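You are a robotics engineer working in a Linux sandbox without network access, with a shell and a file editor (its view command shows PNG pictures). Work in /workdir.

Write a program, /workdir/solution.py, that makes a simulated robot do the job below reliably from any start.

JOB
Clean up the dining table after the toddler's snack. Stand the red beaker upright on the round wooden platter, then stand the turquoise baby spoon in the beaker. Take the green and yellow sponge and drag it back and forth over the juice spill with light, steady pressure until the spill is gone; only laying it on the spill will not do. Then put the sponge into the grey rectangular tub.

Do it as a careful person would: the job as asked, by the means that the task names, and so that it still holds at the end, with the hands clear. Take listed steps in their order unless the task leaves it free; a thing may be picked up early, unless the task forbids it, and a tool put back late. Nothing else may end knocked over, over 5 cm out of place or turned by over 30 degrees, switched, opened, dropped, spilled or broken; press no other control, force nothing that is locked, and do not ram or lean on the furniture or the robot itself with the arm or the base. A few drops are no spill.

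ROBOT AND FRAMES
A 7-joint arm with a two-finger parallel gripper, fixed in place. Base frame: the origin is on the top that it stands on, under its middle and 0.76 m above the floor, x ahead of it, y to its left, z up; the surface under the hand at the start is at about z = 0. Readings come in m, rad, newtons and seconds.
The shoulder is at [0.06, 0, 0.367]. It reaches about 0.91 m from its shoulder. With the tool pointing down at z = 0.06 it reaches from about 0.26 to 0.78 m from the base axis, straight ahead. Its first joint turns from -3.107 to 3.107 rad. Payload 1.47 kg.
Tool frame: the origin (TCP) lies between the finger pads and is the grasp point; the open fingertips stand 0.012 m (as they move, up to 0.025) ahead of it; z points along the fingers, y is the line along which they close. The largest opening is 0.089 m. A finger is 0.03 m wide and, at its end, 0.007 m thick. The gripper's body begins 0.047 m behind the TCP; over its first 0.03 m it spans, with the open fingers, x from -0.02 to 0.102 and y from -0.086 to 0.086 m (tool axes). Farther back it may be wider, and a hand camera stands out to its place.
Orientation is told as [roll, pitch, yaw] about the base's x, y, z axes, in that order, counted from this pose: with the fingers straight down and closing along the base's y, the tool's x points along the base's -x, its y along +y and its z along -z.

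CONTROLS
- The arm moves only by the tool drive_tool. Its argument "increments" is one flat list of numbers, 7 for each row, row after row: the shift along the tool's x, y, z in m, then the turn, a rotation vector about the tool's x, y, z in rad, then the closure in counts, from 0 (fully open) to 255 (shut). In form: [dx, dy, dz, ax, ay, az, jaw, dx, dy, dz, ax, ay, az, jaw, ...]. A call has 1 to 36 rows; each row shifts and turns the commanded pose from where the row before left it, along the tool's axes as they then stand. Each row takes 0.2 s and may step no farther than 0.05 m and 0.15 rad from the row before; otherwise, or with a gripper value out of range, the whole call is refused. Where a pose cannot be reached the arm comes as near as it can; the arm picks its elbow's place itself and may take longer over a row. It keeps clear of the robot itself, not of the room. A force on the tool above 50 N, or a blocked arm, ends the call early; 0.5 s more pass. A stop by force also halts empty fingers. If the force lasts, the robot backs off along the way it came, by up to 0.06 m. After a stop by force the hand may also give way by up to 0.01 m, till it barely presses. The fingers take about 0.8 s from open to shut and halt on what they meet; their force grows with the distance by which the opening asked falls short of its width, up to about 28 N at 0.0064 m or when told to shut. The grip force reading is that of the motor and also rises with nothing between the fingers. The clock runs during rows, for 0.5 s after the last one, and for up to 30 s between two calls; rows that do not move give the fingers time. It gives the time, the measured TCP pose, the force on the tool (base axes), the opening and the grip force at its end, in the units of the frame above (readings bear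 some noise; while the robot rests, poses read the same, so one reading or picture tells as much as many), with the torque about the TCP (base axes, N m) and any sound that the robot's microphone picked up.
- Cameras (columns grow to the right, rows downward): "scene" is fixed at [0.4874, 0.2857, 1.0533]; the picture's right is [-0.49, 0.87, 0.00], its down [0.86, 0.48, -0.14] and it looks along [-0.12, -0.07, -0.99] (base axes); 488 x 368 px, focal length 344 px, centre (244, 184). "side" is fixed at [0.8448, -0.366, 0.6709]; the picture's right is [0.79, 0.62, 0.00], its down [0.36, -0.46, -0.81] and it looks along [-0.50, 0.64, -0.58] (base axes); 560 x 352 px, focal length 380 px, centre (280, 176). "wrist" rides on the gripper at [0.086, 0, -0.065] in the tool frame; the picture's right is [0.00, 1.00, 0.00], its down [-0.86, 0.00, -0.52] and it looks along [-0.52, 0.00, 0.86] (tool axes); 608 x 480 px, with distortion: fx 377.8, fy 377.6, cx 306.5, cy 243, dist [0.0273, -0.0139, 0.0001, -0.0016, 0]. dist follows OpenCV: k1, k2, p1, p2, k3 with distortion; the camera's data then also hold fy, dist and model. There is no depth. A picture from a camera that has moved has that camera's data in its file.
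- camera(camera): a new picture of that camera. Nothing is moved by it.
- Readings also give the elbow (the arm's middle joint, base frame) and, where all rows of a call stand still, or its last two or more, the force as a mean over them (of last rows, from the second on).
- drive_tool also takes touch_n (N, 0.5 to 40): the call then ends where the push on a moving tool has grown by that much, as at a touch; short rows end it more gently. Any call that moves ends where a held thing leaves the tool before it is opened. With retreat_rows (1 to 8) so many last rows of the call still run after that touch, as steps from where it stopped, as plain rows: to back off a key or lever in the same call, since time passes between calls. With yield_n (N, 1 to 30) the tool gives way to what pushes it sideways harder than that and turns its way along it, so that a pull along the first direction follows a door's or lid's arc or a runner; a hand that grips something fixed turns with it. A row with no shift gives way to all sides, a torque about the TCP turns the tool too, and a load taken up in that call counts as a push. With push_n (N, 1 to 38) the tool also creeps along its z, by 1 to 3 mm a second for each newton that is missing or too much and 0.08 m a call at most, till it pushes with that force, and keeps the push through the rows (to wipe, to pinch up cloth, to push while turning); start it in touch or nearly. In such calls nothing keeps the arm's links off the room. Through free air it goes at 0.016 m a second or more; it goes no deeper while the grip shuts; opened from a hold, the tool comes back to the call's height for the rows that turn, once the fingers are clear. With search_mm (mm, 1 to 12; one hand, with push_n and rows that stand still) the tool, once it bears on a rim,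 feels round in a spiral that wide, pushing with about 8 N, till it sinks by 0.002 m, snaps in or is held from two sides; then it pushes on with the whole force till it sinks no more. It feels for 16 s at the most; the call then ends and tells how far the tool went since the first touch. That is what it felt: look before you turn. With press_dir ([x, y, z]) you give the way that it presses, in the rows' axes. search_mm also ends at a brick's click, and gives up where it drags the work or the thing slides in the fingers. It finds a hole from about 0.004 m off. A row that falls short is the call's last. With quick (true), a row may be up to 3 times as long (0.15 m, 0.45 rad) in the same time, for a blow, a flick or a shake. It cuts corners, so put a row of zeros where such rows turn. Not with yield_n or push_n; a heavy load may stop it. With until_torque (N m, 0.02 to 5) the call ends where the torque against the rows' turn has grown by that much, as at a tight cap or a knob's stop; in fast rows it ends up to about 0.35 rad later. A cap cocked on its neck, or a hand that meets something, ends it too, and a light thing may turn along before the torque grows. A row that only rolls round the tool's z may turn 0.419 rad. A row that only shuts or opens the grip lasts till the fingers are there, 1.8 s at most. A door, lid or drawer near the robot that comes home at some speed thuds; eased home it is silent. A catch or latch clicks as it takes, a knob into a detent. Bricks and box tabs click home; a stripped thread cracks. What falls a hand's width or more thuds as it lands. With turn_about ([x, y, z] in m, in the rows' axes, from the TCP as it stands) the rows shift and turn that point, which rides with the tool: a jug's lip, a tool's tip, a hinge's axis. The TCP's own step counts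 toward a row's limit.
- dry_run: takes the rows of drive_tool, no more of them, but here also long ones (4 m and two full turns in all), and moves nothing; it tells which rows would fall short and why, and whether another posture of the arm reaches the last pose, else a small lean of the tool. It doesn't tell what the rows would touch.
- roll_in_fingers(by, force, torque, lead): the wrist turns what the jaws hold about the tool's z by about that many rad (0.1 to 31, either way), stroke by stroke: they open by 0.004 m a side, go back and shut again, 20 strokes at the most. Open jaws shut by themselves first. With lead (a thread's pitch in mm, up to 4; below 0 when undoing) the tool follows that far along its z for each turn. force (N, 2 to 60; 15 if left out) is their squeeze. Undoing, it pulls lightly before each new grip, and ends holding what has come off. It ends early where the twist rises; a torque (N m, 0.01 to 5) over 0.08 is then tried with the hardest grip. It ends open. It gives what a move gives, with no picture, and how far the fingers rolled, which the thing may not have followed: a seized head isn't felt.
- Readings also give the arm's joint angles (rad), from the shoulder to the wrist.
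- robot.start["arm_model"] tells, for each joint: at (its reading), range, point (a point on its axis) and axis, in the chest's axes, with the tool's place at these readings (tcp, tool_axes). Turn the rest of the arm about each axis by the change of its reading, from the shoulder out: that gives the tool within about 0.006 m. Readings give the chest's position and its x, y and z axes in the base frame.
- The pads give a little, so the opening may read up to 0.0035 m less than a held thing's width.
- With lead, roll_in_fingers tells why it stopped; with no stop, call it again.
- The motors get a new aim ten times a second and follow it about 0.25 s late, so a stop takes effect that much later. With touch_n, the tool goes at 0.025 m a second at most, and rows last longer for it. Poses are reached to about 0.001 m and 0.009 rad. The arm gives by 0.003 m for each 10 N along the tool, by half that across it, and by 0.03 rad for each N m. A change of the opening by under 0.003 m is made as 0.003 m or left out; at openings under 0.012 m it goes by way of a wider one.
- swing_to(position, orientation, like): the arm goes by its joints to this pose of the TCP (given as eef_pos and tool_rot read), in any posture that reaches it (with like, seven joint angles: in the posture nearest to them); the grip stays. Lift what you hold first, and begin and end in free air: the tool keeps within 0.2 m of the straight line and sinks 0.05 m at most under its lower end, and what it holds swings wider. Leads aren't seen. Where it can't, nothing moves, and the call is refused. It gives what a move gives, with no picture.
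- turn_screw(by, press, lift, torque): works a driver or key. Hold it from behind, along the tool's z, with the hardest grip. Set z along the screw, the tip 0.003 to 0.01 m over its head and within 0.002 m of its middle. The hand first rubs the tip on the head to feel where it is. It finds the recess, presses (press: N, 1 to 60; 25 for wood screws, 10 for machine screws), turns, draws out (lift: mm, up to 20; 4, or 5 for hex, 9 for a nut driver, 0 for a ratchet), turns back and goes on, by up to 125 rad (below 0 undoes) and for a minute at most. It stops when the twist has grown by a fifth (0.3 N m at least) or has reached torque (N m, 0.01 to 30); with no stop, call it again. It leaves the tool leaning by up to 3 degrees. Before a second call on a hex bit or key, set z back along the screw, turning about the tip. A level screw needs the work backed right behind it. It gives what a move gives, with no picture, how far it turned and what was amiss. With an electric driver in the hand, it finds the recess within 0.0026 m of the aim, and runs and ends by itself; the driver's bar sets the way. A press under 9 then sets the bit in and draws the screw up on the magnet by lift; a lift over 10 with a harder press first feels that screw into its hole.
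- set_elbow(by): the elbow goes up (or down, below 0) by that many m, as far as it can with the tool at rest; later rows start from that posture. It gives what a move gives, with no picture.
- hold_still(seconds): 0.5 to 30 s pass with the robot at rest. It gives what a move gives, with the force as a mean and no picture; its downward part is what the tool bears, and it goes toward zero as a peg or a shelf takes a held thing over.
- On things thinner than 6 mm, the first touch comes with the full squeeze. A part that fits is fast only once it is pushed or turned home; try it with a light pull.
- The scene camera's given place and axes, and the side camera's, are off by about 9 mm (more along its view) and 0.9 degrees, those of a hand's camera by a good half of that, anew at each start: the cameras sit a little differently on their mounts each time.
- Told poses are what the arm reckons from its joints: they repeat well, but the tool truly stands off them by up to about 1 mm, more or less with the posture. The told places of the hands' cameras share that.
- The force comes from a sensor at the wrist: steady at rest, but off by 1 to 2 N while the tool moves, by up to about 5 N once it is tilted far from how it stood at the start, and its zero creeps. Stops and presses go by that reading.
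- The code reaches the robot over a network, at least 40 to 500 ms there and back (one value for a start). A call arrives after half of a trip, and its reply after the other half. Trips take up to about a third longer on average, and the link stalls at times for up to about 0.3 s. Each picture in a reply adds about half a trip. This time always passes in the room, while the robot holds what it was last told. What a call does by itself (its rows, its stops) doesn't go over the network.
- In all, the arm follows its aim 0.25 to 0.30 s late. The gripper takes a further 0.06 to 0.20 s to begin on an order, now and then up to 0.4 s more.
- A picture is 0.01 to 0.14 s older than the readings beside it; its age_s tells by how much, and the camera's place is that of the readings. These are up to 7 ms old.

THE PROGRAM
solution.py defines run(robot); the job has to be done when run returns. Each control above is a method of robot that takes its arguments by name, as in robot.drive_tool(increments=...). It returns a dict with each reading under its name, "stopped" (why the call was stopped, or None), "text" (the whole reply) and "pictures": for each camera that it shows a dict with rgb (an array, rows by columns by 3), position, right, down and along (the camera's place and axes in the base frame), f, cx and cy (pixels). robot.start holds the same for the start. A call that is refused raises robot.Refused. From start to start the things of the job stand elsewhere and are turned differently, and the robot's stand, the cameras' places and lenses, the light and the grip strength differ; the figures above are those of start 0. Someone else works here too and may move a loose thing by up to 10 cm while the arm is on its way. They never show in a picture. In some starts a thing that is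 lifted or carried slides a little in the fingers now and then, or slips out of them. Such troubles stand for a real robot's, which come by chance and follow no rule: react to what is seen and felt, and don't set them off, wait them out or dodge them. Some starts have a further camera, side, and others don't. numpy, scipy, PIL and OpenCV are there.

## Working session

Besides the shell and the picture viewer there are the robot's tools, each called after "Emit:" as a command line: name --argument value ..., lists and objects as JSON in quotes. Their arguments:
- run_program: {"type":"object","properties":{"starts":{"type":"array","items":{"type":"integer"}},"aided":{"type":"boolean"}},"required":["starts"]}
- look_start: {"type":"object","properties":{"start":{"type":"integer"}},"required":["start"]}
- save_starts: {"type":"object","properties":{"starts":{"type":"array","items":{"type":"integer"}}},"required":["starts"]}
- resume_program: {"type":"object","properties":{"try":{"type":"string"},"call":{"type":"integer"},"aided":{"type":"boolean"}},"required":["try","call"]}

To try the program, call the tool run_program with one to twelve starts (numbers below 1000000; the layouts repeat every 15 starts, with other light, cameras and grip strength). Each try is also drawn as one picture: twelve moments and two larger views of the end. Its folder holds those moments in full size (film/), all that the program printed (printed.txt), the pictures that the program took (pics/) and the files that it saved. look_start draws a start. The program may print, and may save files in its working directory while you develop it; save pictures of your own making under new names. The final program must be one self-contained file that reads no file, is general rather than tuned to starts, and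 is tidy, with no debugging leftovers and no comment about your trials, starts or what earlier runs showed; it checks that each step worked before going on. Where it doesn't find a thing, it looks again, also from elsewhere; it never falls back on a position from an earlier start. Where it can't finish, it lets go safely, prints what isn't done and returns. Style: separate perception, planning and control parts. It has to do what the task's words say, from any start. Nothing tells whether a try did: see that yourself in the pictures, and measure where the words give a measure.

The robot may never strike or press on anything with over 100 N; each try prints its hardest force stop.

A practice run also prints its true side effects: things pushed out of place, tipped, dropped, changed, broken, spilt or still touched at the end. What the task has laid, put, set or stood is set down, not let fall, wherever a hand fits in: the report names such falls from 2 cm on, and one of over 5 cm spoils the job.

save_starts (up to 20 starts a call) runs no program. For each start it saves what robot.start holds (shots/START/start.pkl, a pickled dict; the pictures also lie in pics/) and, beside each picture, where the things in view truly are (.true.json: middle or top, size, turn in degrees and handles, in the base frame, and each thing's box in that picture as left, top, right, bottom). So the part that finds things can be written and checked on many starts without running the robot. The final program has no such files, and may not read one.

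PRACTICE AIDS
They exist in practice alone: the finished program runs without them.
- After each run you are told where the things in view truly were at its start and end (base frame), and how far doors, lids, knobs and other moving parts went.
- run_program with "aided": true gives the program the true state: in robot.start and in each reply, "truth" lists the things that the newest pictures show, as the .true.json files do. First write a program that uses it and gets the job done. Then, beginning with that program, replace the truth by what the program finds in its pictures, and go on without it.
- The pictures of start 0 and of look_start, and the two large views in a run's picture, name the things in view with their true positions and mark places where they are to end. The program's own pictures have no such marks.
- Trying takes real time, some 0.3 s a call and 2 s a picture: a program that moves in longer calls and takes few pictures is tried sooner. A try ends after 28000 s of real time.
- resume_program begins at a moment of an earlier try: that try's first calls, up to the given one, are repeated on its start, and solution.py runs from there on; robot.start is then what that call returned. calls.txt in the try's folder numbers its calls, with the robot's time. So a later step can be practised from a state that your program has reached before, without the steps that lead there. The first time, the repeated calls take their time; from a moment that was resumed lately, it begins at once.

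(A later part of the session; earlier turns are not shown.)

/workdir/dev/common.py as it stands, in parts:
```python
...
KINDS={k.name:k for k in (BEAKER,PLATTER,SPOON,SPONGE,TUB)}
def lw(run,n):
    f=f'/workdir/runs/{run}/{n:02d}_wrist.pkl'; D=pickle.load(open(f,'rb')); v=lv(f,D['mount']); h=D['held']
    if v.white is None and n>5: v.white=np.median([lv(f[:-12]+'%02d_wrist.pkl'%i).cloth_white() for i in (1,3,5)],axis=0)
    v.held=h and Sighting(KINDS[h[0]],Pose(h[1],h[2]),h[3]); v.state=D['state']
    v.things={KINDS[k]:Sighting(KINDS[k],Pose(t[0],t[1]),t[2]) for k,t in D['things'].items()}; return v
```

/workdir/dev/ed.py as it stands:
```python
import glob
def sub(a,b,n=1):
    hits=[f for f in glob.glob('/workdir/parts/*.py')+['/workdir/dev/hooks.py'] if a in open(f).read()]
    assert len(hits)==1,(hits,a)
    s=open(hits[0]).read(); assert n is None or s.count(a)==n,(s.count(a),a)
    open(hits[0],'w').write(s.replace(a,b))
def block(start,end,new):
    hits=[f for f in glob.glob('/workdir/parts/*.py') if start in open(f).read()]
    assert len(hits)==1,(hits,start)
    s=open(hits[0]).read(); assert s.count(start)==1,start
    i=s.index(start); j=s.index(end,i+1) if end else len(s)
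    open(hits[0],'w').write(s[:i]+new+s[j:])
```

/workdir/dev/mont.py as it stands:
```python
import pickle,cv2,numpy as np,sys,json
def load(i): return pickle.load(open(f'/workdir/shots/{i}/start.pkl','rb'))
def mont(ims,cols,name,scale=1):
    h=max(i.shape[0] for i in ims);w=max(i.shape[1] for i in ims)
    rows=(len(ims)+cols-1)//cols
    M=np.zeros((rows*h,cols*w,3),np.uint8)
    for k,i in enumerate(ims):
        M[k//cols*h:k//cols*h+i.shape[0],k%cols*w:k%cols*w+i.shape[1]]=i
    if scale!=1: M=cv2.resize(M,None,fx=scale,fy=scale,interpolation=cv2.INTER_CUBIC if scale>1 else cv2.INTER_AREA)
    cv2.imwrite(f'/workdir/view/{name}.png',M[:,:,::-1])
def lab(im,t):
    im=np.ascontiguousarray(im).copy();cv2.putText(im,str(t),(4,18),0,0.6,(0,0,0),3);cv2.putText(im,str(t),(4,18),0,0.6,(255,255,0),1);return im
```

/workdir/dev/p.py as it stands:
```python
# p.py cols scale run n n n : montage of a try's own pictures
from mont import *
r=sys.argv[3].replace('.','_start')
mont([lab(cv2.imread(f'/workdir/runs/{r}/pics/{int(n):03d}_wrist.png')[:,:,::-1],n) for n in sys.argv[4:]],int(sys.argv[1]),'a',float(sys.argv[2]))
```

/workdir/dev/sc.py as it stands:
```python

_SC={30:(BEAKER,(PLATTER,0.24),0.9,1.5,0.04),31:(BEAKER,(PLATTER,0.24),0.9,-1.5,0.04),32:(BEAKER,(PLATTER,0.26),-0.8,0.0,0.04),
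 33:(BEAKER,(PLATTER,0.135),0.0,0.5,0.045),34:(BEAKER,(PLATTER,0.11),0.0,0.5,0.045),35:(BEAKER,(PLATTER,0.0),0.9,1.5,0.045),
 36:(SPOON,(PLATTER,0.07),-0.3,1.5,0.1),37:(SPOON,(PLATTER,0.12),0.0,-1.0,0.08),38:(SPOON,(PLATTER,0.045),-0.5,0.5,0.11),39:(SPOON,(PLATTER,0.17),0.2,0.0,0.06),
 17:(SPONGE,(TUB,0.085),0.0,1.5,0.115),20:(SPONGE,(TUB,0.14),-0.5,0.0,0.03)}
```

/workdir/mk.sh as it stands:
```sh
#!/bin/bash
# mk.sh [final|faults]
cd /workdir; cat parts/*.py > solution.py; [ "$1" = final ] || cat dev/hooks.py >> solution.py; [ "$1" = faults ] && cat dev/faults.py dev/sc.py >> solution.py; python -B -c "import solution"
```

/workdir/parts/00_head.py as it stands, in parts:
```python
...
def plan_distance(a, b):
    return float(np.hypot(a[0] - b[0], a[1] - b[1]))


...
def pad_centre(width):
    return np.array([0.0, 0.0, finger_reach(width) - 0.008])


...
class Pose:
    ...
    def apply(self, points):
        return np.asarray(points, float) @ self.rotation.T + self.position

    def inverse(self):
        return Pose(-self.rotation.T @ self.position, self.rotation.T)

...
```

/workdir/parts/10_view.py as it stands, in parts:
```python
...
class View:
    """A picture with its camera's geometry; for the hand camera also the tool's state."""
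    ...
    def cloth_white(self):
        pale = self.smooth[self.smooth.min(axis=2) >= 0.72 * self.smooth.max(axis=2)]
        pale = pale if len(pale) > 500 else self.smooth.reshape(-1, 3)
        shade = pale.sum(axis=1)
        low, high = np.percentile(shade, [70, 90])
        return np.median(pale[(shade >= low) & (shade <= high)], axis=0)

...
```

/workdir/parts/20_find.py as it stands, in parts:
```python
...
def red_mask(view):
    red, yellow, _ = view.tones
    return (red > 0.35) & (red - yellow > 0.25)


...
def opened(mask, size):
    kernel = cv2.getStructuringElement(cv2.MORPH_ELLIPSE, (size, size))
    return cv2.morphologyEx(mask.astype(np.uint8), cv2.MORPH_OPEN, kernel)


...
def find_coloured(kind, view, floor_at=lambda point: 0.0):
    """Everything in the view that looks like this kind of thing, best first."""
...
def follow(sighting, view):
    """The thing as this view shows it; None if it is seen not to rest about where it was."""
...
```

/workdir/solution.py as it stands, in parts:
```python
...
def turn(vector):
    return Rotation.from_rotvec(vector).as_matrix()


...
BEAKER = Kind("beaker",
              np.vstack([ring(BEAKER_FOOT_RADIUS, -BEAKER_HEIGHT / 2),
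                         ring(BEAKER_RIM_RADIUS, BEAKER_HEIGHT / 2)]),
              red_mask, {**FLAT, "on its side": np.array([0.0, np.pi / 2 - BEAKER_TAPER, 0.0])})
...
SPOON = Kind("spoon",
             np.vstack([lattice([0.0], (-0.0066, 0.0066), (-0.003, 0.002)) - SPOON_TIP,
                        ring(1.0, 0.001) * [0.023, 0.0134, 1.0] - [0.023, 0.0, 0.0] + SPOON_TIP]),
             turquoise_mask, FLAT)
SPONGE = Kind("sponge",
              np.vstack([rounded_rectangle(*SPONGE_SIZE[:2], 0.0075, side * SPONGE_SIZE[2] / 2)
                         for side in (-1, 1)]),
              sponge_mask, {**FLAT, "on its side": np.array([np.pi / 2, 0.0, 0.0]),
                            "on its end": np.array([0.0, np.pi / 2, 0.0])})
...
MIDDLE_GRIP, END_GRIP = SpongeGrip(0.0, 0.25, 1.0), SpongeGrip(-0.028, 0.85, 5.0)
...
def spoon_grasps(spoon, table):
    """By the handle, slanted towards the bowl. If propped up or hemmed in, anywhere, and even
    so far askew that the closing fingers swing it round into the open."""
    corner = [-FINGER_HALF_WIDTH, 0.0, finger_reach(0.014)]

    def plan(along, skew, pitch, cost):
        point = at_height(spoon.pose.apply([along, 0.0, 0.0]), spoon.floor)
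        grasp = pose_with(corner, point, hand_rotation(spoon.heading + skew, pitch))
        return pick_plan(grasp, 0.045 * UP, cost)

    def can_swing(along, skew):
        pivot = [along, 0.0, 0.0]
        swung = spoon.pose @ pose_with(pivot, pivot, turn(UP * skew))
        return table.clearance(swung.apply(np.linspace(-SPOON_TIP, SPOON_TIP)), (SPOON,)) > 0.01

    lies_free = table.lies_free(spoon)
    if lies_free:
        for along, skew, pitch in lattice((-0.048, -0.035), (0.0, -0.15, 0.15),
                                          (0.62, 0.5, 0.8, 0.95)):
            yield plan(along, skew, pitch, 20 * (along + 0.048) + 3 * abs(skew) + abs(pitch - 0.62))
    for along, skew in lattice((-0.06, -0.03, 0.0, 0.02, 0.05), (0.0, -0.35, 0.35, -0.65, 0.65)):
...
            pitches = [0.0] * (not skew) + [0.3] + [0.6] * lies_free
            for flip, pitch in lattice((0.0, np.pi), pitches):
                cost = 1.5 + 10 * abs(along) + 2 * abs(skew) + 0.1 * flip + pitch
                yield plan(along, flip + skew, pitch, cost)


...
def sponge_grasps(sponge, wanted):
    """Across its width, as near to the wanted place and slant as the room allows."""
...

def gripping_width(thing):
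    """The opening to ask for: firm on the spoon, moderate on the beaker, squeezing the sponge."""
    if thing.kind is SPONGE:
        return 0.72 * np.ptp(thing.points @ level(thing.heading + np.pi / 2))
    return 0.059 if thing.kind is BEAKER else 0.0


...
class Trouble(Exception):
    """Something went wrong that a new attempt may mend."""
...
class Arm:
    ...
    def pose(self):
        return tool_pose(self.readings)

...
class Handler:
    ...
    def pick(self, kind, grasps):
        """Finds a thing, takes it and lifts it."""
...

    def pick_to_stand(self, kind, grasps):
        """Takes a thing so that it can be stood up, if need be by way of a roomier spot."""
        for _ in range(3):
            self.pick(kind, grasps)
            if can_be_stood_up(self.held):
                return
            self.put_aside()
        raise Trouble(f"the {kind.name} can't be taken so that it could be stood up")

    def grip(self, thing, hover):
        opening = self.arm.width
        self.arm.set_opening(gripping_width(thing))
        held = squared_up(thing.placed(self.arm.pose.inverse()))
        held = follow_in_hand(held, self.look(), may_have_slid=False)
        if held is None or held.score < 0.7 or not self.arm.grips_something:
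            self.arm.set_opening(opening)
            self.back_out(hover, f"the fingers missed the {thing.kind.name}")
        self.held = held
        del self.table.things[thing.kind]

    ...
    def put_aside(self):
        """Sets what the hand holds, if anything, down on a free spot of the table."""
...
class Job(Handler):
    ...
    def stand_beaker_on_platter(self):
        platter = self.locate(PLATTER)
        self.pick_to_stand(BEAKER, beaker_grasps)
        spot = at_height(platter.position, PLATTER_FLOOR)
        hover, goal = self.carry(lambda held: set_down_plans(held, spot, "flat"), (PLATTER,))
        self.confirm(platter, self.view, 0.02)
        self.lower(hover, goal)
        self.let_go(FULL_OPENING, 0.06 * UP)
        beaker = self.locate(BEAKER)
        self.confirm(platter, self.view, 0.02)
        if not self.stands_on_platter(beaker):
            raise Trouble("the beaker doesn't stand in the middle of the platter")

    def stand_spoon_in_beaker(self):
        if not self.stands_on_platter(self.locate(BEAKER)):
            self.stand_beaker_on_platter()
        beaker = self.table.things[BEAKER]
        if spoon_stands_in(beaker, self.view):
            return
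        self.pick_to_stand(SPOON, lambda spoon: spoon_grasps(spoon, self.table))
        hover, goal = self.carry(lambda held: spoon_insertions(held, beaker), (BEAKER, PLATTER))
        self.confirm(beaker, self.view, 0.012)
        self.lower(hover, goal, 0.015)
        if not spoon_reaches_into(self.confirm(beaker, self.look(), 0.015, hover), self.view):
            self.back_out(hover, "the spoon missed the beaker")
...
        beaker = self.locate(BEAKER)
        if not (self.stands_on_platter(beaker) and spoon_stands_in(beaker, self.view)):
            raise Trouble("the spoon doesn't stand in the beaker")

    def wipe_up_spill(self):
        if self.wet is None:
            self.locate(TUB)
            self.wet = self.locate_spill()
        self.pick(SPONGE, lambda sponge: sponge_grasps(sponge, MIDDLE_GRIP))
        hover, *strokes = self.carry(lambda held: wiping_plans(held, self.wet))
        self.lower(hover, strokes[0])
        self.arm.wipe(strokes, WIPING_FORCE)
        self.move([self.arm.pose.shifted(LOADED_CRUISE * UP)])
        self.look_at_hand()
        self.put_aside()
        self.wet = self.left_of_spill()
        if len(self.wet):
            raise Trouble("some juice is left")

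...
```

```bash
cd /workdir; cat > /tmp/t.py <<'EOF'
import sys,re; sys.path.insert(0,'/workdir/dev')
from common import *
def off(l):
    g=re.search(r'<sponge (.*?) (\[.*?\]) rv(\[.*?\])',l)
    if not g: return 'None'
    P=Pose(np.array(eval(g[2])),Rotation.from_euler('xyz',eval(g[3]),degrees=True).as_matrix()); o=P.inverse().apply(pad_centre(.05))*1e3
    return '%s%.0f,%.0f p%d'%('' if g[1]=='flat' else g[1][7:],o[0],o[2],eval(g[3])[1])
out=[]
for f in sorted(glob.glob('/workdir/runs/01[468]_*/log.txt'),key=lambda s:int(s.split('start')[1].split('/')[0])%15):
    L=open(f).read().split('\n')
    for i,l in enumerate(L):
        if 'push_n' in l:
            a=[x for x in L[:i] if 'follow_in_hand' in x][-1]; b=[x for x in L[i:i+6] if 'follow_in_hand' in x]
            n=int(f.split('start')[1].split('/')[0])
            out.append('L%d %s > %s'%(n%15,off(a),off(b[0]) if b else 'LOST')); break
print(' | '.join(out))
EOF
python /tmp/t.py
```

```text
L0 -32,13 p-39 > LOST | L0 -0,9 p-51 > -1,10 p-52 | L1 -0,7 p14 > 0,8 p14 | L2 0,7 p14 > 0,9 p13 | L2 -0,7 p14 > -1,8 p14 | L2 0,10 p-16 > 0,9 p-16 | L3 -0,2 p0 > -1,1 p0 | L4 -0,7 p-14 > -2,2 p-15 | L4 0,7 p-13 > -0,6 p-14 | L5 1,5 p14 > 2,7 p16 | L5 -0,8 p-13 > -0,7 p-14 | L6 -2,7 p-42 > -2,7 p-42 | L7 1,7 p14 > 0,7 p14 | L7 -2,11 p15 > -2,9 p15 | L8 1,8 p-14 > 0,7 p-14 | L8 1,2 p1 > 2,2 p1 | L9 -2,5 p-14 > -2,6 p-16 | L10 1,5 p15 > 2,6 p14 | L11 -29,4 p-16 > -33,7 p-20 | L11 -29,4 p-16 > -33,7 p-15 | L11 -4,9 p-53 > -3,9 p-53 | L12 3,5 p15 > 2,6 p15 | L12 2,9 p17 > 2,11 p20 | L12 2,6 p38 > 3,7 p38 | L13 1,6 p15 > 2,7 p16 | L14 1,6 p-13 > 0,6 p-13
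```

```bash
cd /workdir/dev && cat > e.py <<'EOF'
from ed import *
block('    def pick_to_stand(self','    def grip(self','''    def pick_so_that(self, is_fit, kind, grasps):
        """Takes a thing in a hold that is fit for its use, if need be by way of a roomier spot."""
        for _ in range(3):
            self.pick(kind, grasps)
            if is_fit(self.held):
                return
            self.put_aside()
        raise Trouble(f"there is no good hold on the {kind.name}")

''')
sub('self.pick_to_stand(BEAKER, beaker_grasps)','self.pick_so_that(can_be_stood_up, BEAKER, beaker_grasps)')
sub('self.pick_to_stand(SPOON,','self.pick_so_that(can_be_stood_up, SPOON,')
sub('self.pick(SPONGE, lambda sponge: sponge_grasps(sponge, MIDDLE_GRIP))','self.pick_so_that(can_wipe, SPONGE, lambda sponge: sponge_grasps(sponge, MIDDLE_GRIP))')
sub('''def gripping_width(thing):''','''def can_wipe(held):
    """Whether the sponge is held near enough to its middle not to tip over when dragged."""
    lengthwise = held.pose.rotation @ turn(SPONGE.rests[held.rest])[0]
    return abs((pad_centre(0.05) - held.position) @ lengthwise) < 0.02


def gripping_width(thing):''')
sub('''                cost = 1.5 + 10 * abs(along) + 2 * abs(skew) + 0.1 * flip + pitch
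''','''                cost = 1.5 + 10 * abs(along - best_place) + 2 * abs(skew) + 0.1 * flip + pitch
''')
sub('''            pitches = [0.0] * (not skew)''','''            best_place = 0.05 if skew else 0.0  # askew fingers may ride over the thin handle
            pitches = [0.0] * (not skew)''')
EOF
python e.py && cd .. && ./mk.sh final && awk 'length>100' solution.py; grep -c "_log\|pickle\|open(" solution.py; sed -n '/^def spoon_grasps/,/^def sponge_grasps/p' solution.py; sed -n '/^class Job/,$p' solution.py; cp solution.py dev/solution_019.py
```

```text
0
def spoon_grasps(spoon, table):
    """By the handle, slanted towards the bowl. If propped up or hemmed in, anywhere, and even
    so far askew that the closing fingers swing it round into the open."""
    corner = [-FINGER_HALF_WIDTH, 0.0, finger_reach(0.014)]

    def plan(along, skew, pitch, cost):
        point = at_height(spoon.pose.apply([along, 0.0, 0.0]), spoon.floor)
        grasp = pose_with(corner, point, hand_rotation(spoon.heading + skew, pitch))
        return pick_plan(grasp, 0.045 * UP, cost)

    def can_swing(along, skew):
        pivot = [along, 0.0, 0.0]
        swung = spoon.pose @ pose_with(pivot, pivot, turn(UP * skew))
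        return table.clearance(swung.apply(np.linspace(-SPOON_TIP, SPOON_TIP)), (SPOON,)) > 0.01

    lies_free = table.lies_free(spoon)
    if lies_free:
        for along, skew, pitch in lattice((-0.048, -0.035), (0.0, -0.15, 0.15),
                                          (0.62, 0.5, 0.8, 0.95)):
            yield plan(along, skew, pitch, 20 * (along + 0.048) + 3 * abs(skew) + abs(pitch - 0.62))
    for along, skew in lattice((-0.06, -0.03, 0.0, 0.02, 0.05), (0.0, -0.35, 0.35, -0.65, 0.65)):
        if skew == 0.0 or can_swing(along, skew):
            best_place = 0.05 if skew else 0.0  # askew fingers may ride over the thin handle
            pitches = [0.0] * (not skew) + [0.3] + [0.6] * lies_free
            for flip, pitch in lattice((0.0, np.pi), pitches):
                cost = 1.5 + 10 * abs(along - best_place) + 2 * abs(skew) + 0.1 * flip + pitch
                yield plan(along, flip + skew, pitch, cost)


def can_be_stood_up(held):
    """Whether the end on which a held thing is to stand sticks out well along the fingers."""
    if held.kind is SPOON:
        return held.pose.rotation[2, 0] > 0.4 and np.linalg.norm(held.pose.apply(SPOON_TIP)) > 0.1
    return held.pose.rotation[2, 2] < -0.4


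def sponge_grasps(sponge, wanted):
class Job(Handler):
    """The steps of the job; each checks its result and may be tried again."""

    def __init__(self, robot):
        super().__init__(robot)
        self.wet = None

    def survey_table(self):
        """Places everything roughly by the fixed cameras, and calibrates the hand camera."""
        views = list(self.arm.fixed_views(fresh=self.view is not None))
        for kind in (PLATTER, BEAKER, SPOON, SPONGE):
            found = [seen for view in views for seen in find_coloured(kind, view)
                     if seen.score > 0.65]
            if found:
                self.table.note(max(found, key=lambda seen: seen.score))
        for tub in self.candidates(TUB, views)[:1]:
            self.table.note(tub)
        self.table.spill = next(self.spill_guesses(views), None)
        self.go_to_middle()
        looks = []
        for pose in calibration_poses(self.table.middle):
            self.travel(pose)
            self.arm.rest(0.5)
            looks.append(self.look())
        mount = calibrate_hand_camera(looks)
        if mount is None:
            raise Trouble("the hand camera's pictures of the cloth don't agree")
        self.arm.mount = mount
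        self.arm.white = np.median([view.cloth_white() for view in looks], axis=0)

    def stands_on_platter(self, beaker):
        platter = self.table.things.get(PLATTER) or self.locate(PLATTER)
        return beaker.rest == "flat" and plan_distance(beaker.position, platter.position) < 0.05

    def stand_beaker_on_platter(self):
        platter = self.locate(PLATTER)
        self.pick_so_that(can_be_stood_up, BEAKER, beaker_grasps)
        spot = at_height(platter.position, PLATTER_FLOOR)
        hover, goal = self.carry(lambda held: set_down_plans(held, spot, "flat"), (PLATTER,))
        self.confirm(platter, self.view, 0.02)
        self.lower(hover, goal)
        self.let_go(FULL_OPENING, 0.06 * UP)
        beaker = self.locate(BEAKER)
        self.confirm(platter, self.view, 0.02)
        if not self.stands_on_platter(beaker):
            raise Trouble("the beaker doesn't stand in the middle of the platter")

    def stand_spoon_in_beaker(self):
        if not self.stands_on_platter(self.locate(BEAKER)):
            self.stand_beaker_on_platter()
        beaker = self.table.things[BEAKER]
        if spoon_stands_in(beaker, self.view):
            return
        self.pick_so_that(can_be_stood_up, SPOON, lambda spoon: spoon_grasps(spoon, self.table))
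        hover, goal = self.carry(lambda held: spoon_insertions(held, beaker), (BEAKER, PLATTER))
        self.confirm(beaker, self.view, 0.012)
        self.lower(hover, goal, 0.015)
        if not spoon_reaches_into(self.confirm(beaker, self.look(), 0.015, hover), self.view):
            self.back_out(hover, "the spoon missed the beaker")
        self.let_go(SPOON_OPENING, -0.07 * self.arm.pose.rotation[:, 2])
        beaker = self.locate(BEAKER)
        if not (self.stands_on_platter(beaker) and spoon_stands_in(beaker, self.view)):
            raise Trouble("the spoon doesn't stand in the beaker")

    def wipe_up_spill(self):
        if self.wet is None:
            self.locate(TUB)
            self.wet = self.locate_spill()
        self.pick_so_that(can_wipe, SPONGE, lambda sponge: sponge_grasps(sponge, MIDDLE_GRIP))
        hover, *strokes = self.carry(lambda held: wiping_plans(held, self.wet))
        self.lower(hover, strokes[0])
        self.arm.wipe(strokes, WIPING_FORCE)
        self.move([self.arm.pose.shifted(LOADED_CRUISE * UP)])
        self.look_at_hand()
        self.put_aside()
        self.wet = self.left_of_spill()
        if len(self.wet):
            raise Trouble("some juice is left")

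    def put_sponge_in_tub(self):
        """Takes the sponge anew by its end, so that it reaches down to where no hand fits."""
        tub = self.locate(TUB)
        if sponge_lies_in(tub, self.view):
            return
        self.pick(SPONGE, lambda sponge: sponge_grasps(sponge, END_GRIP))
        hover, goal = self.carry(lambda held: tub_plans(held, tub), (TUB,))
        gap = self.arm.feel(goal, 2.0)
        self.check_grip()
        if gap > 0.012:
            self.back_out(hover, "the sponge met something on its way into the tub")
        if not looks_into(tub, self.look()):
            self.back_out(hover, "the tub is not where it was")
        self.let_go(SPONGE_OPENING, 0.07 * UP)
        if not sponge_lies_in(self.locate(TUB), self.view):
            raise Trouble("the sponge doesn't lie in the tub")

    def check_beaker_and_spoon(self):
        """Looks whether both still stand, and stands them up again if not."""
        self.stand_spoon_in_beaker()

    def attempt(self, step, attempts=ATTEMPTS):
        """Tries a step until it works, each time beginning with an empty hand."""
        for _ in range(attempts):
            try:
                self.put_aside()
                step()
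                return True
            except (Trouble, self.arm.robot.Refused) as trouble:
                print(f"{step.__name__.replace('_', ' ')}: {trouble}")
        return False

    def come_to_rest(self):
        """Ends with an empty hand in free air; what can't be put aside is set down on the spot."""
        if not self.attempt(self.go_to_middle, 3) and self.held:
            pose = self.arm.pose
            self.arm.feel(pose.shifted(-self.held.placed(pose).floor * UP), 2.0)
            with contextlib.suppress(Trouble):
                self.let_go(FULL_OPENING, 0.06 * UP)

    def do(self):
        undone = [self.stand_beaker_on_platter, self.stand_spoon_in_beaker, self.wipe_up_spill,
                  self.put_sponge_in_tub, self.check_beaker_and_spoon]
        if self.attempt(self.survey_table):
            undone = [step for step in undone if not self.attempt(step)]
        self.come_to_rest()
        names = ", ".join(step.__name__.replace("_", " ") for step in undone)
        print(f"Not done: {names}." if undone else "The job is done.")


def run(robot):
    Job(robot).do()
```

Emit:
run_program --starts '[120,121,122,123,124,125,126,127,128,129,130,131]'

```text
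start 120: the program ran to its end; ended at 240 s after 154 calls; force stops 0; side effects: none; picture: runs/019_start120/film.png
truly, at the start (base frame, m): red beaker middle [0.235, 0.365, 0.043], turned 134.0 degrees; wooden platter middle [0.51, 0.075, 0.01], turned 134.0 degrees; baby spoon middle [0.35, 0.461, 0.003], turned 134.0 degrees; sponge middle [0.192, 0.194, 0.016]; sink caddy middle [0.535, 0.513, 0.045], turned 134.0 degrees; bunch of bananas middle [0.843, 0.456, 0.24], turned 130.0 degrees; wire fruit stand middle [0.823, 0.421, 0.216], turned -174.0 degrees
truly, at the end (base frame, m): red beaker middle [0.507, 0.078, 0.048], turned 75.0 degrees; wooden platter middle [0.51, 0.075, 0.01], turned 134.0 degrees; baby spoon middle [0.507, 0.062, 0.073], turned 89.0 degrees; sponge middle [0.55, 0.488, 0.02]; sink caddy middle [0.535, 0.513, 0.045], turned 134.0 degrees
The job is done.

start 121: the program ran to its end; ended at 349 s after 196 calls; force stops 0; side effects: none; picture: runs/019_start121/film.png
truly, at the start (base frame, m): red beaker middle [0.133, 0.361, 0.043], turned 137.0 degrees; wooden platter middle [0.427, 0.09, 0.01], turned 137.0 degrees; baby spoon middle [0.242, 0.465, 0.003], turned 137.0 degrees; sponge middle [0.233, 0.198, 0.016]; sink caddy middle [0.424, 0.529, 0.045], turned 137.0 degrees; striped baby top middle [-0.037, 0.766, 0.191], its own corners [[0.009, 0.883, 0.028], [-0.153, 0.715, 0.041], [-0.036, 0.727, 0.225], [-0.021, 0.729, 0.23]], 40% lying open
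truly, at the end (base frame, m): red beaker middle [0.418, 0.087, 0.048], turned 65.0 degrees; wooden platter middle [0.427, 0.09, 0.01], turned 137.0 degrees; baby spoon middle [0.419, 0.07, 0.073], turned 92.0 degrees; sponge middle [0.443, 0.508, 0.02]; sink caddy middle [0.424, 0.529, 0.045], turned 137.0 degrees; bunch of bananas middle [0.735, 0.492, 0.24], turned 134.0 degrees; wire fruit stand middle [0.717, 0.455, 0.216], turned -171.0 degrees
stand beaker on platter: the beaker is not where it was
stand beaker on platter: the beaker is not where it was
stand beaker on platter: the beaker is not where it was
stand beaker on platter: the beaker is not where it was
stand beaker on platter: the beaker is not where it was
The job is done.

start 122: the program ran to its end; ended at 280 s after 141 calls; force stops 0; side effects: none; picture: runs/019_start122/film.png
truly, at the start (base frame, m): red beaker middle [0.467, 0.394, 0.043], turned 86.0 degrees; wooden platter middle [0.439, -0.005, 0.01], turned 86.0 degrees; baby spoon middle [0.616, 0.374, 0.003], turned 86.0 degrees; sponge middle [0.263, 0.278, 0.016]; sink caddy middle [0.779, 0.273, 0.045], turned 86.0 degrees
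truly, at the end (base frame, m): red beaker middle [0.439, 0.0, 0.048], turned 40.0 degrees; wooden platter middle [0.439, -0.005, 0.01], turned 86.0 degrees; baby spoon middle [0.434, -0.014, 0.074], turned 64.0 degrees; sponge middle [0.778, 0.245, 0.02]; sink caddy middle [0.779, 0.273, 0.045], turned 86.0 degrees
The job is done.

start 123: the program ran to its end; ended at 257 s after 154 calls; force stops 0; side effects: none; picture: runs/019_start123/film.png
truly, at the start (base frame, m): red beaker middle [0.473, -0.316, 0.043], turned 7.0 degrees; wooden platter middle [0.076, -0.365, 0.01], turned 7.0 degrees; baby spoon middle [0.481, -0.467, 0.003], turned 7.0 degrees; sponge middle [0.344, -0.084, 0.016]; sink caddy middle [0.412, -0.646, 0.045], turned 7.0 degrees
truly, at the end (base frame, m): red beaker middle [0.08, -0.363, 0.048], turned -40.0 degrees; wooden platter middle [0.076, -0.365, 0.01], turned 7.0 degrees; baby spoon middle [0.067, -0.354, 0.073], turned -30.0 degrees; sponge middle [0.385, -0.659, 0.02]; sink caddy middle [0.412, -0.646, 0.045], turned 7.0 degrees
The job is done.

start 124: the program ran to its end; ended at 252 s after 141 calls; force stops 0; side effects: none; picture: runs/019_start124/film.png
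truly, at the start (base frame, m): red beaker middle [0.589, -0.042, 0.043], turned 49.0 degrees; wooden platter middle [0.327, -0.344, 0.01], turned 49.0 degrees; baby spoon middle [0.696, -0.148, 0.003], turned 49.0 degrees; sponge middle [0.357, 0.047, 0.016]; sink caddy middle [0.765, -0.327, 0.045], turned 49.0 degrees
truly, at the end (base frame, m): red beaker middle [0.327, -0.341, 0.048], turned 2.0 degrees; wooden platter middle [0.327, -0.344, 0.01], turned 49.0 degrees; baby spoon middle [0.311, -0.345, 0.073], turned 13.0 degrees; sponge middle [0.752, -0.351, 0.02]; sink caddy middle [0.765, -0.327, 0.045], turned 49.0 degrees
The job is done.

start 125: the program ran to its end; ended at 240 s after 141 calls; force stops 0; side effects: none; picture: runs/019_start125/film.png
truly, at the start (base frame, m): red beaker middle [0.165, 0.402, 0.043], turned 138.0 degrees; wooden platter middle [0.464, 0.137, 0.01], turned 138.0 degrees; baby spoon middle [0.271, 0.508, 0.003], turned 138.0 degrees; sponge middle [0.201, 0.169, 0.016]; sink caddy middle [0.452, 0.575, 0.045], turned 138.0 degrees; striped baby top middle [-0.014, 0.803, 0.191], its own corners [[0.03, 0.921, 0.028], [-0.129, 0.749, 0.041], [-0.012, 0.764, 0.225], [0.003, 0.767, 0.23]], 40% lying open
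truly, at the end (base frame, m): red beaker middle [0.461, 0.138, 0.048], turned 80.0 degrees; wooden platter middle [0.464, 0.137, 0.01], turned 138.0 degrees; baby spoon middle [0.461, 0.123, 0.073], turned 89.0 degrees; sponge middle [0.469, 0.552, 0.02]; sink caddy middle [0.452, 0.575, 0.045], turned 138.0 degrees
The job is done.

start 126: the program ran to its end; ended at 257 s after 157 calls; force stops 0; side effects: none; picture: runs/019_start126/film.png
truly, at the start (base frame, m): red beaker middle [0.354, 0.011, 0.043], turned 90.0 degrees; wooden platter middle [0.353, -0.389, 0.01], turned 90.0 degrees; baby spoon middle [0.504, 0.001, 0.003], turned 90.0 degrees; sponge middle [0.158, -0.136, 0.016]; sink caddy middle [0.673, -0.09, 0.045], turned 90.0 degrees; bunch of bananas middle [0.856, -0.344, 0.24], turned 86.0 degrees
truly, at the end (base frame, m): red beaker middle [0.342, -0.387, 0.048], turned 49.0 degrees; wooden platter middle [0.353, -0.389, 0.01], turned 90.0 degrees; baby spoon middle [0.33, -0.398, 0.073], turned 43.0 degrees; sponge middle [0.673, -0.118, 0.02]; sink caddy middle [0.673, -0.09, 0.045], turned 90.0 degrees; bunch of bananas middle [0.856, -0.344, 0.24], turned 86.0 degrees
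stand beaker on platter: the beaker slipped out of the fingers
The job is done.

start 127: the program ran to its end; ended at 245 s after 157 calls; force stops 0; side effects: none; picture: runs/019_start127/film.png
truly, at the start (base frame, m): red beaker middle [0.468, -0.386, 0.043], turned 6.0 degrees; wooden platter middle [0.07, -0.426, 0.01], turned 6.0 degrees; baby spoon middle [0.474, -0.536, 0.003], turned 6.0 degrees; sponge middle [0.3, -0.143, 0.016]; sink caddy middle [0.401, -0.715, 0.045], turned 6.0 degrees; wire fruit stand middle [0.152, -0.886, 0.216], turned 58.0 degrees; bunch of bananas middle [0.167, -0.923, 0.24], turned 2.0 degrees
truly, at the end (base frame, m): red beaker middle [0.073, -0.426, 0.048], turned -44.0 degrees; wooden platter middle [0.07, -0.426, 0.01], turned 6.0 degrees; baby spoon middle [0.06, -0.417, 0.074], turned -30.0 degrees; sponge middle [0.379, -0.725, 0.02]; sink caddy middle [0.401, -0.715, 0.045], turned 6.0 degrees
The job is done.

start 128: the program ran to its end; ended at 247 s after 148 calls; force stops 0; side effects: none; picture: runs/019_start128/film.png
truly, at the start (base frame, m): red beaker middle [0.342, 0.464, 0.043], turned 92.0 degrees; wooden platter middle [0.354, 0.064, 0.01], turned 92.0 degrees; baby spoon middle [0.492, 0.459, 0.003], turned 92.0 degrees; sponge middle [0.147, 0.403, 0.016]; sink caddy middle [0.665, 0.374, 0.045], turned 92.0 degrees
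truly, at the end (base frame, m): red beaker middle [0.357, 0.068, 0.048], turned 35.0 degrees; wooden platter middle [0.354, 0.064, 0.01], turned 92.0 degrees; baby spoon middle [0.351, 0.053, 0.073], turned 61.0 degrees; sponge middle [0.671, 0.35, 0.02]; sink caddy middle [0.665, 0.374, 0.045], turned 92.0 degrees
stand beaker on platter: the beaker is not where it was
The job is done.

start 129: the program ran to its end; ended at 302 s after 151 calls; force stops 0; side effects: none; picture: runs/019_start129/film.png
truly, at the start (base frame, m): red beaker middle [0.402, 0.115, 0.043], turned 92.0 degrees; wooden platter middle [0.418, -0.285, 0.01], turned 92.0 degrees; baby spoon middle [0.552, 0.111, 0.003], turned 92.0 degrees; sponge middle [0.22, -0.059, 0.016]; sink caddy middle [0.726, 0.028, 0.045], turned 92.0 degrees
truly, at the end (base frame, m): red beaker middle [0.418, -0.284, 0.048], turned 36.0 degrees; wooden platter middle [0.418, -0.285, 0.01], turned 92.0 degrees; baby spoon middle [0.406, -0.295, 0.073], turned 43.0 degrees; sponge middle [0.726, -0.001, 0.02]; sink caddy middle [0.726, 0.028, 0.045], turned 92.0 degrees
stand beaker on platter: the beaker is not where it was
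The job is done.

start 130: the program ran to its end; ended at 225 s after 136 calls; force stops 0; side effects: none; picture: runs/019_start130/film.png
truly, at the start (base frame, m): red beaker middle [0.196, 0.405, 0.043], turned 135.0 degrees; wooden platter middle [0.481, 0.124, 0.01], turned 135.0 degrees; baby spoon middle [0.309, 0.505, 0.003], turned 135.0 degrees; sponge middle [0.206, 0.163, 0.016]; sink caddy middle [0.492, 0.563, 0.045], turned 135.0 degrees
truly, at the end (base frame, m): red beaker middle [0.479, 0.125, 0.048], turned 76.0 degrees; wooden platter middle [0.481, 0.124, 0.01], turned 135.0 degrees; baby spoon middle [0.479, 0.109, 0.073], turned 90.0 degrees; sponge middle [0.516, 0.55, 0.02]; sink caddy middle [0.492, 0.563, 0.045], turned 135.0 degrees
The job is done.

start 131: the program ran to its end; ended at 262 s after 156 calls; force stops 0; side effects: none; picture: runs/019_start131/film.png
truly, at the start (base frame, m): red beaker middle [0.339, -0.201, 0.043], turned 45.0 degrees; wooden platter middle [0.054, -0.482, 0.01], turned 45.0 degrees; baby spoon middle [0.437, -0.315, 0.003], turned 45.0 degrees; sponge middle [0.142, -0.176, 0.016]; sink caddy middle [0.492, -0.499, 0.045], turned 45.0 degrees
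truly, at the end (base frame, m): red beaker middle [0.051, -0.481, 0.048], turned -14.0 degrees; wooden platter middle [0.054, -0.482, 0.01], turned 45.0 degrees; baby spoon middle [0.035, -0.48, 0.074], turned 1.0 degrees; sponge middle [0.472, -0.518, 0.02]; sink caddy middle [0.492, -0.499, 0.045], turned 45.0 degrees
The job is done.
```

```bash
cd /workdir; L=$(ls runs/019_start121/pics/*_wrist.png | xargs -n1 basename | sed 's/_wrist.png//' | sed -n 8,27p | sed 's/^0*//' | tr '\n' ' '); echo $L; cd dev; python p.py 5 0.48 019.121 $L
```

```text
29 33 36 41 48 51 54 59 63 66 69 74 78 81 84 89 93 96 99 103
```

View /workdir/view/a.png

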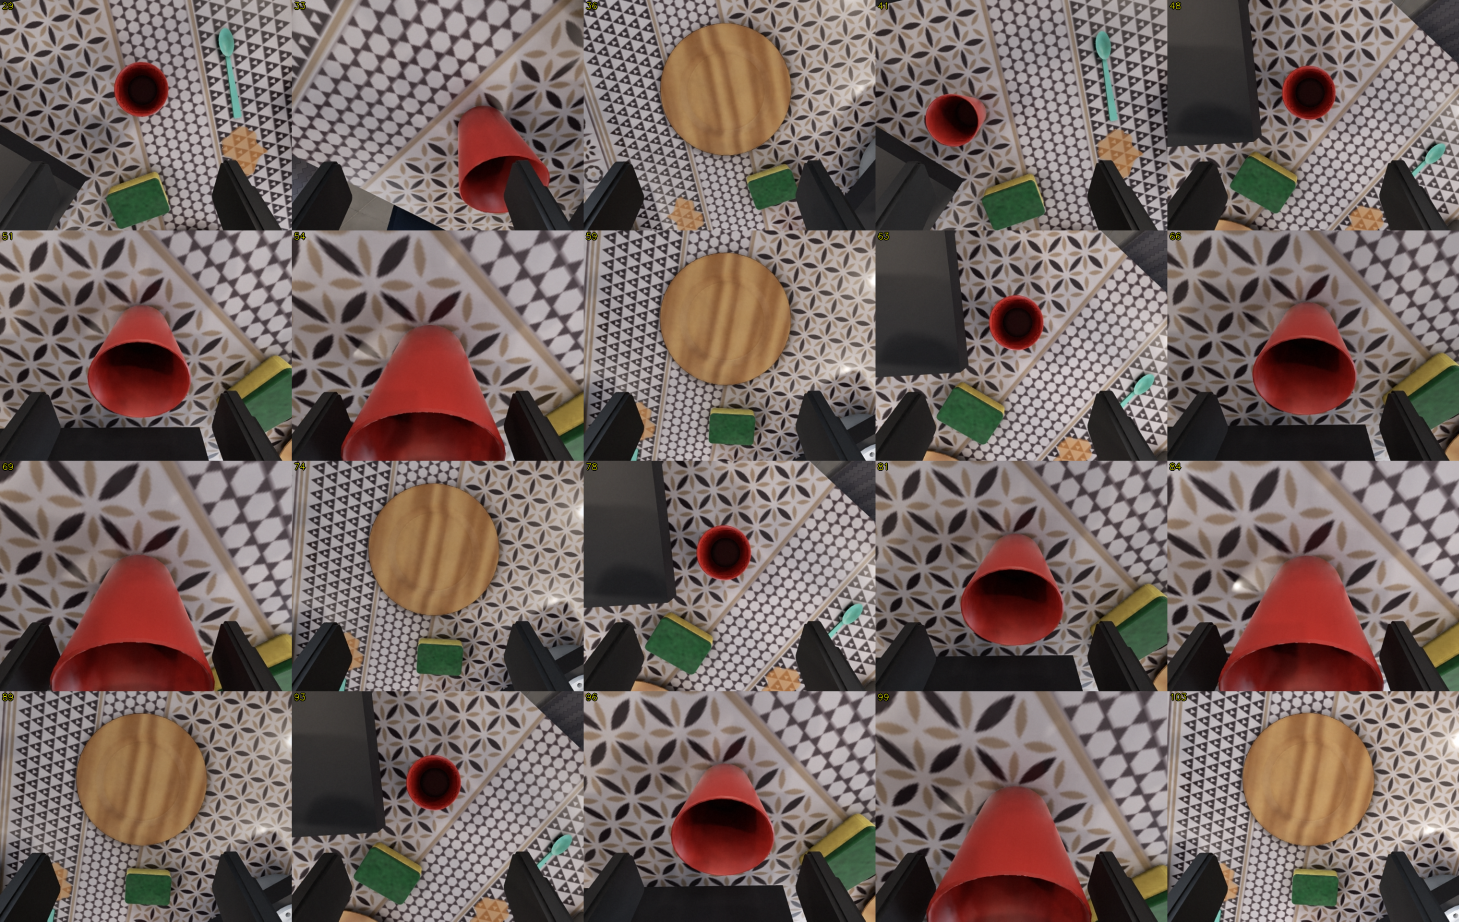

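```bash
cd /workdir/dev; cat > /tmp/t.py <<'EOF'
import sys; sys.path.insert(0,'/workdir/dev')
from common import *
def raw(r,n,white=None):
    f=f'/workdir/runs/{r}/pics/{n:03d}_wrist'; p=json.load(open(f+'.json')); p['rgb']=cv2.imread(f+'.png')[:,:,::-1]; return View(p,white=white)
r='019_start121'; N=sorted(int(f[-13:-10]) for f in glob.glob(f'/workdir/runs/{r}/pics/*_wrist.png'))
W=np.median([raw(r,n).cloth_white() for n in N[1:6]],axis=0)
ims=[]
for n in (54,99,51,48):
    v=raw(r,n,W); red,y,l=v.tones; im=v.rgb.copy()
    for m,c in ((red_mask(v),(0,255,0)),(red_mask(v)&(red*l>0.22),(0,0,255))):
        cv2.drawContours(im,cv2.findContours(opened(m,3),cv2.RETR_LIST,cv2.CHAIN_APPROX_NONE)[0],-1,c,1)
    ims+=[im[100:,120:480],cv2.applyColorMap(np.clip(red*l*510,0,255).astype(np.uint8),cv2.COLORMAP_JET)[100:,120:480,::-1]]
mont(ims,4,'a',1)
v=raw(r,54,W)
for p in ((150,335),(170,315),(185,300),(215,280),(300,280),(400,280)): print(p,[round(float(t[p]),2) for t in v.tones])
EOF
python /tmp/t.py
```

```text
(150, 335) [0.53, -0.09, 0.21]
(170, 315) [0.64, -0.09, 0.19]
(185, 300) [0.35, -0.06, 0.3]
(215, 280) [0.87, 0.06, 0.48]
(300, 280) [1.12, 0.13, 0.55]
(400, 280) [1.44, 0.12, 0.19]
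```

View /workdir/view/a.png

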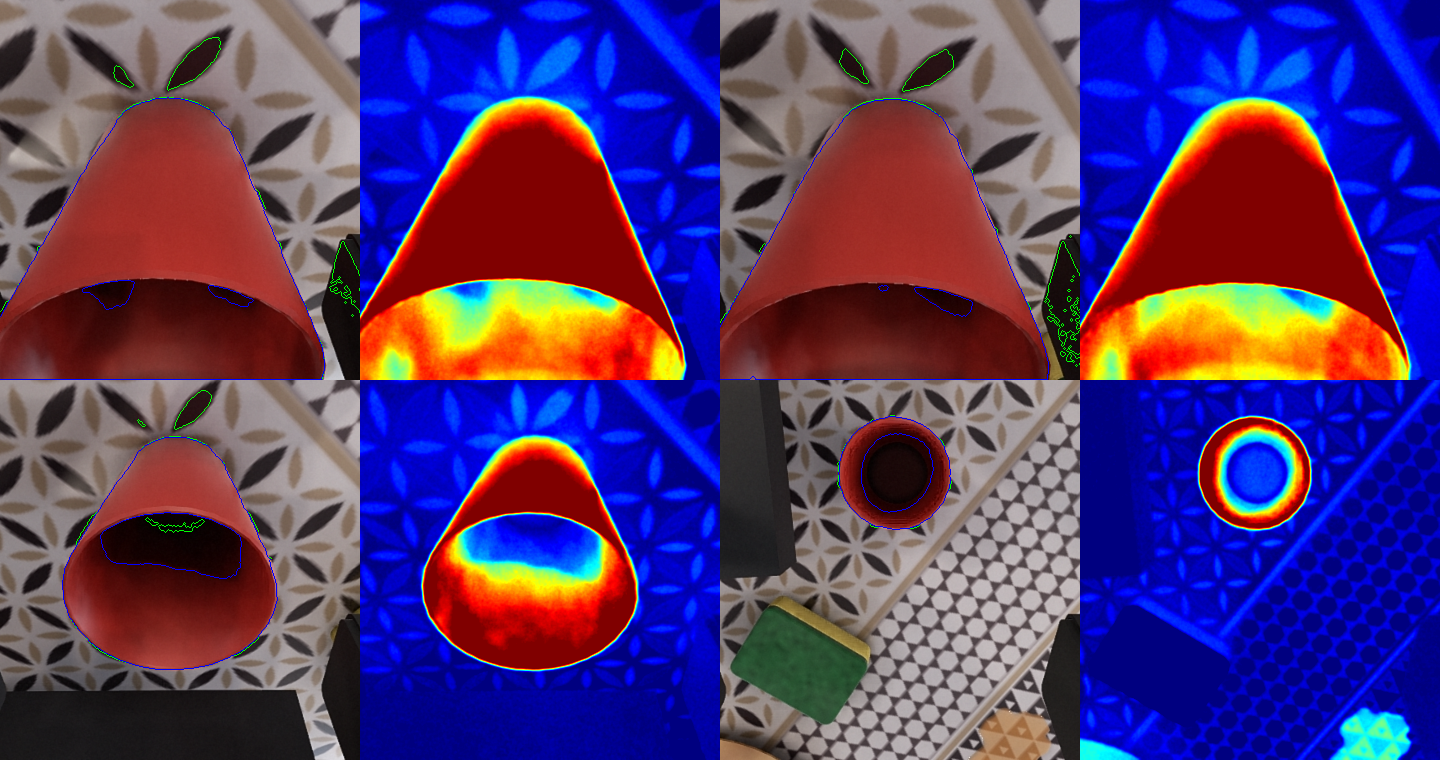

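```bash
cd /workdir/dev; cat > t_red.py <<'EOF'
import re,multiprocessing as mp
from common import *
def r0(v):
    r,y,l=v.tones; return (r>0.35)&(r-y>0.25)
def r1(v):
    r,y,l=v.tones; return r0(v)&((r*l>0.18)|(r>0.9))
s0=sponge_mask
def s1(v):
    r,y,l=v.tones; return s0(v)&((l>0.35)|(r<-0.25))
TNM={'beaker':'red beaker','sponge':'sponge'}
def one(d):
    r=d.split('/')[-1]; out=[]; L=open(d+'/log.txt').read().split('\n'); pick=None
    for i,l in enumerate(L):
        m=re.search(r'PIC (\d+)',l)
        if m: p=int(m[1])
        if l.startswith('> pick'): pick=l.split()[-1]; c=0
        if 'squared_up' in l or l.startswith('!'): pick=None
        if pick in TNM and re.search(r'= (follow|locate) <'+pick+' flat',l):
            k=KINDS[pick]; v=lw(r,p); T=np.array(v.T[TNM[pick]]['centre']); row=[]
            for f in ((r0,r1) if k is BEAKER else (s0,s1)):
                k.mask=f
                s=follow(v.things[k],v) if c else find_coloured(k,v)[0]
                row+=[1e3*plan_distance(s.position,T),s.score] if s else [99,0]
            out.append((pick,c,r,p,*row)); c+=1
    return out
if __name__=='__main__':
    with mp.Pool(2) as P: R=sum(P.map(one,sorted(glob.glob('/workdir/runs/01[468]_*'))),[])
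    np.set_printoptions(precision=2)
    for k in TNM:
        for c in range(3):
            A=np.array([x[4:] for x in R if x[:2]==(k,c)]); W=max((x for x in R if x[:2]==(k,c)),key=lambda x:x[6])
            print(k,c,len(A),'err med/p90/max',np.percentile(A[:,0],[50,90,100]),np.percentile(A[:,2],[50,90,100]),'score min/p10',np.percentile(A[:,1],[0,10]),np.percentile(A[:,3],[0,10]),W[2:4])
EOF
time python t_red.py
```

```text
beaker 0 45 err med/p90/max [0.64 1.26 2.35] [0.67 1.22 2.31] score min/p10 [0.97 0.98] [0.97 0.98] ('018_start35', 7)
beaker 1 45 err med/p90/max [1.02 2.06 8.82] [0.91 1.58 7.47] score min/p10 [0.92 0.96] [0.95 0.96] ('018_start30', 8)
beaker 2 40 err med/p90/max [3.56 5.14 7.73] [1.24 1.82 2.51] score min/p10 [0.9  0.93] [0.97 0.98] ('016_start26', 9)
sponge 0 72 err med/p90/max [0.59 1.23 1.52] [0.58 1.22 1.52] score min/p10 [0.83 0.98] [0.83 0.98] ('016_start11', 32)
sponge 1 72 err med/p90/max [0.8  1.5  2.33] [0.78 1.51 2.32] score min/p10 [0.96 0.96] [0.96 0.96] ('014_start16', 24)
sponge 2 72 err med/p90/max [1.   1.85 2.44] [1.02 1.85 2.45] score min/p10 [0.94 0.96] [0.94 0.96] ('016_start26', 25)
real	0m7.090s
user	0m12.921s
sys	0m0.931s
```

```bash
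cd /workdir/dev; ls ../runs/019_start120/film; cat > ends.py <<'EOF'
# ends.py RUN : last film frame of each try
from mont import *
import glob
ims=[]
for d in sorted(glob.glob(f'/workdir/runs/{sys.argv[1]}_start*')):
    f=sorted(x for x in glob.glob(d+'/film/*') if 'wrist' not in x and 'end' not in x)[-1]
    ims.append(lab(cv2.imread(f)[:,:,::-1],d.split('start')[1]))
print(f,ims[0].shape); mont(ims,4,'a',float(sys.argv[2]))
EOF
python ends.py 019 0.85
```

```text
00_0s.png
01_22s.png
02_36s.png
03_59s.png
04_77s.png
05_97s.png
06_112s.png
07_132s.png
08_157s.png
09_191s.png
10_215s.png
11_240s.png
/workdir/runs/019_start131/film/11_262s.png (400, 640, 3)
```

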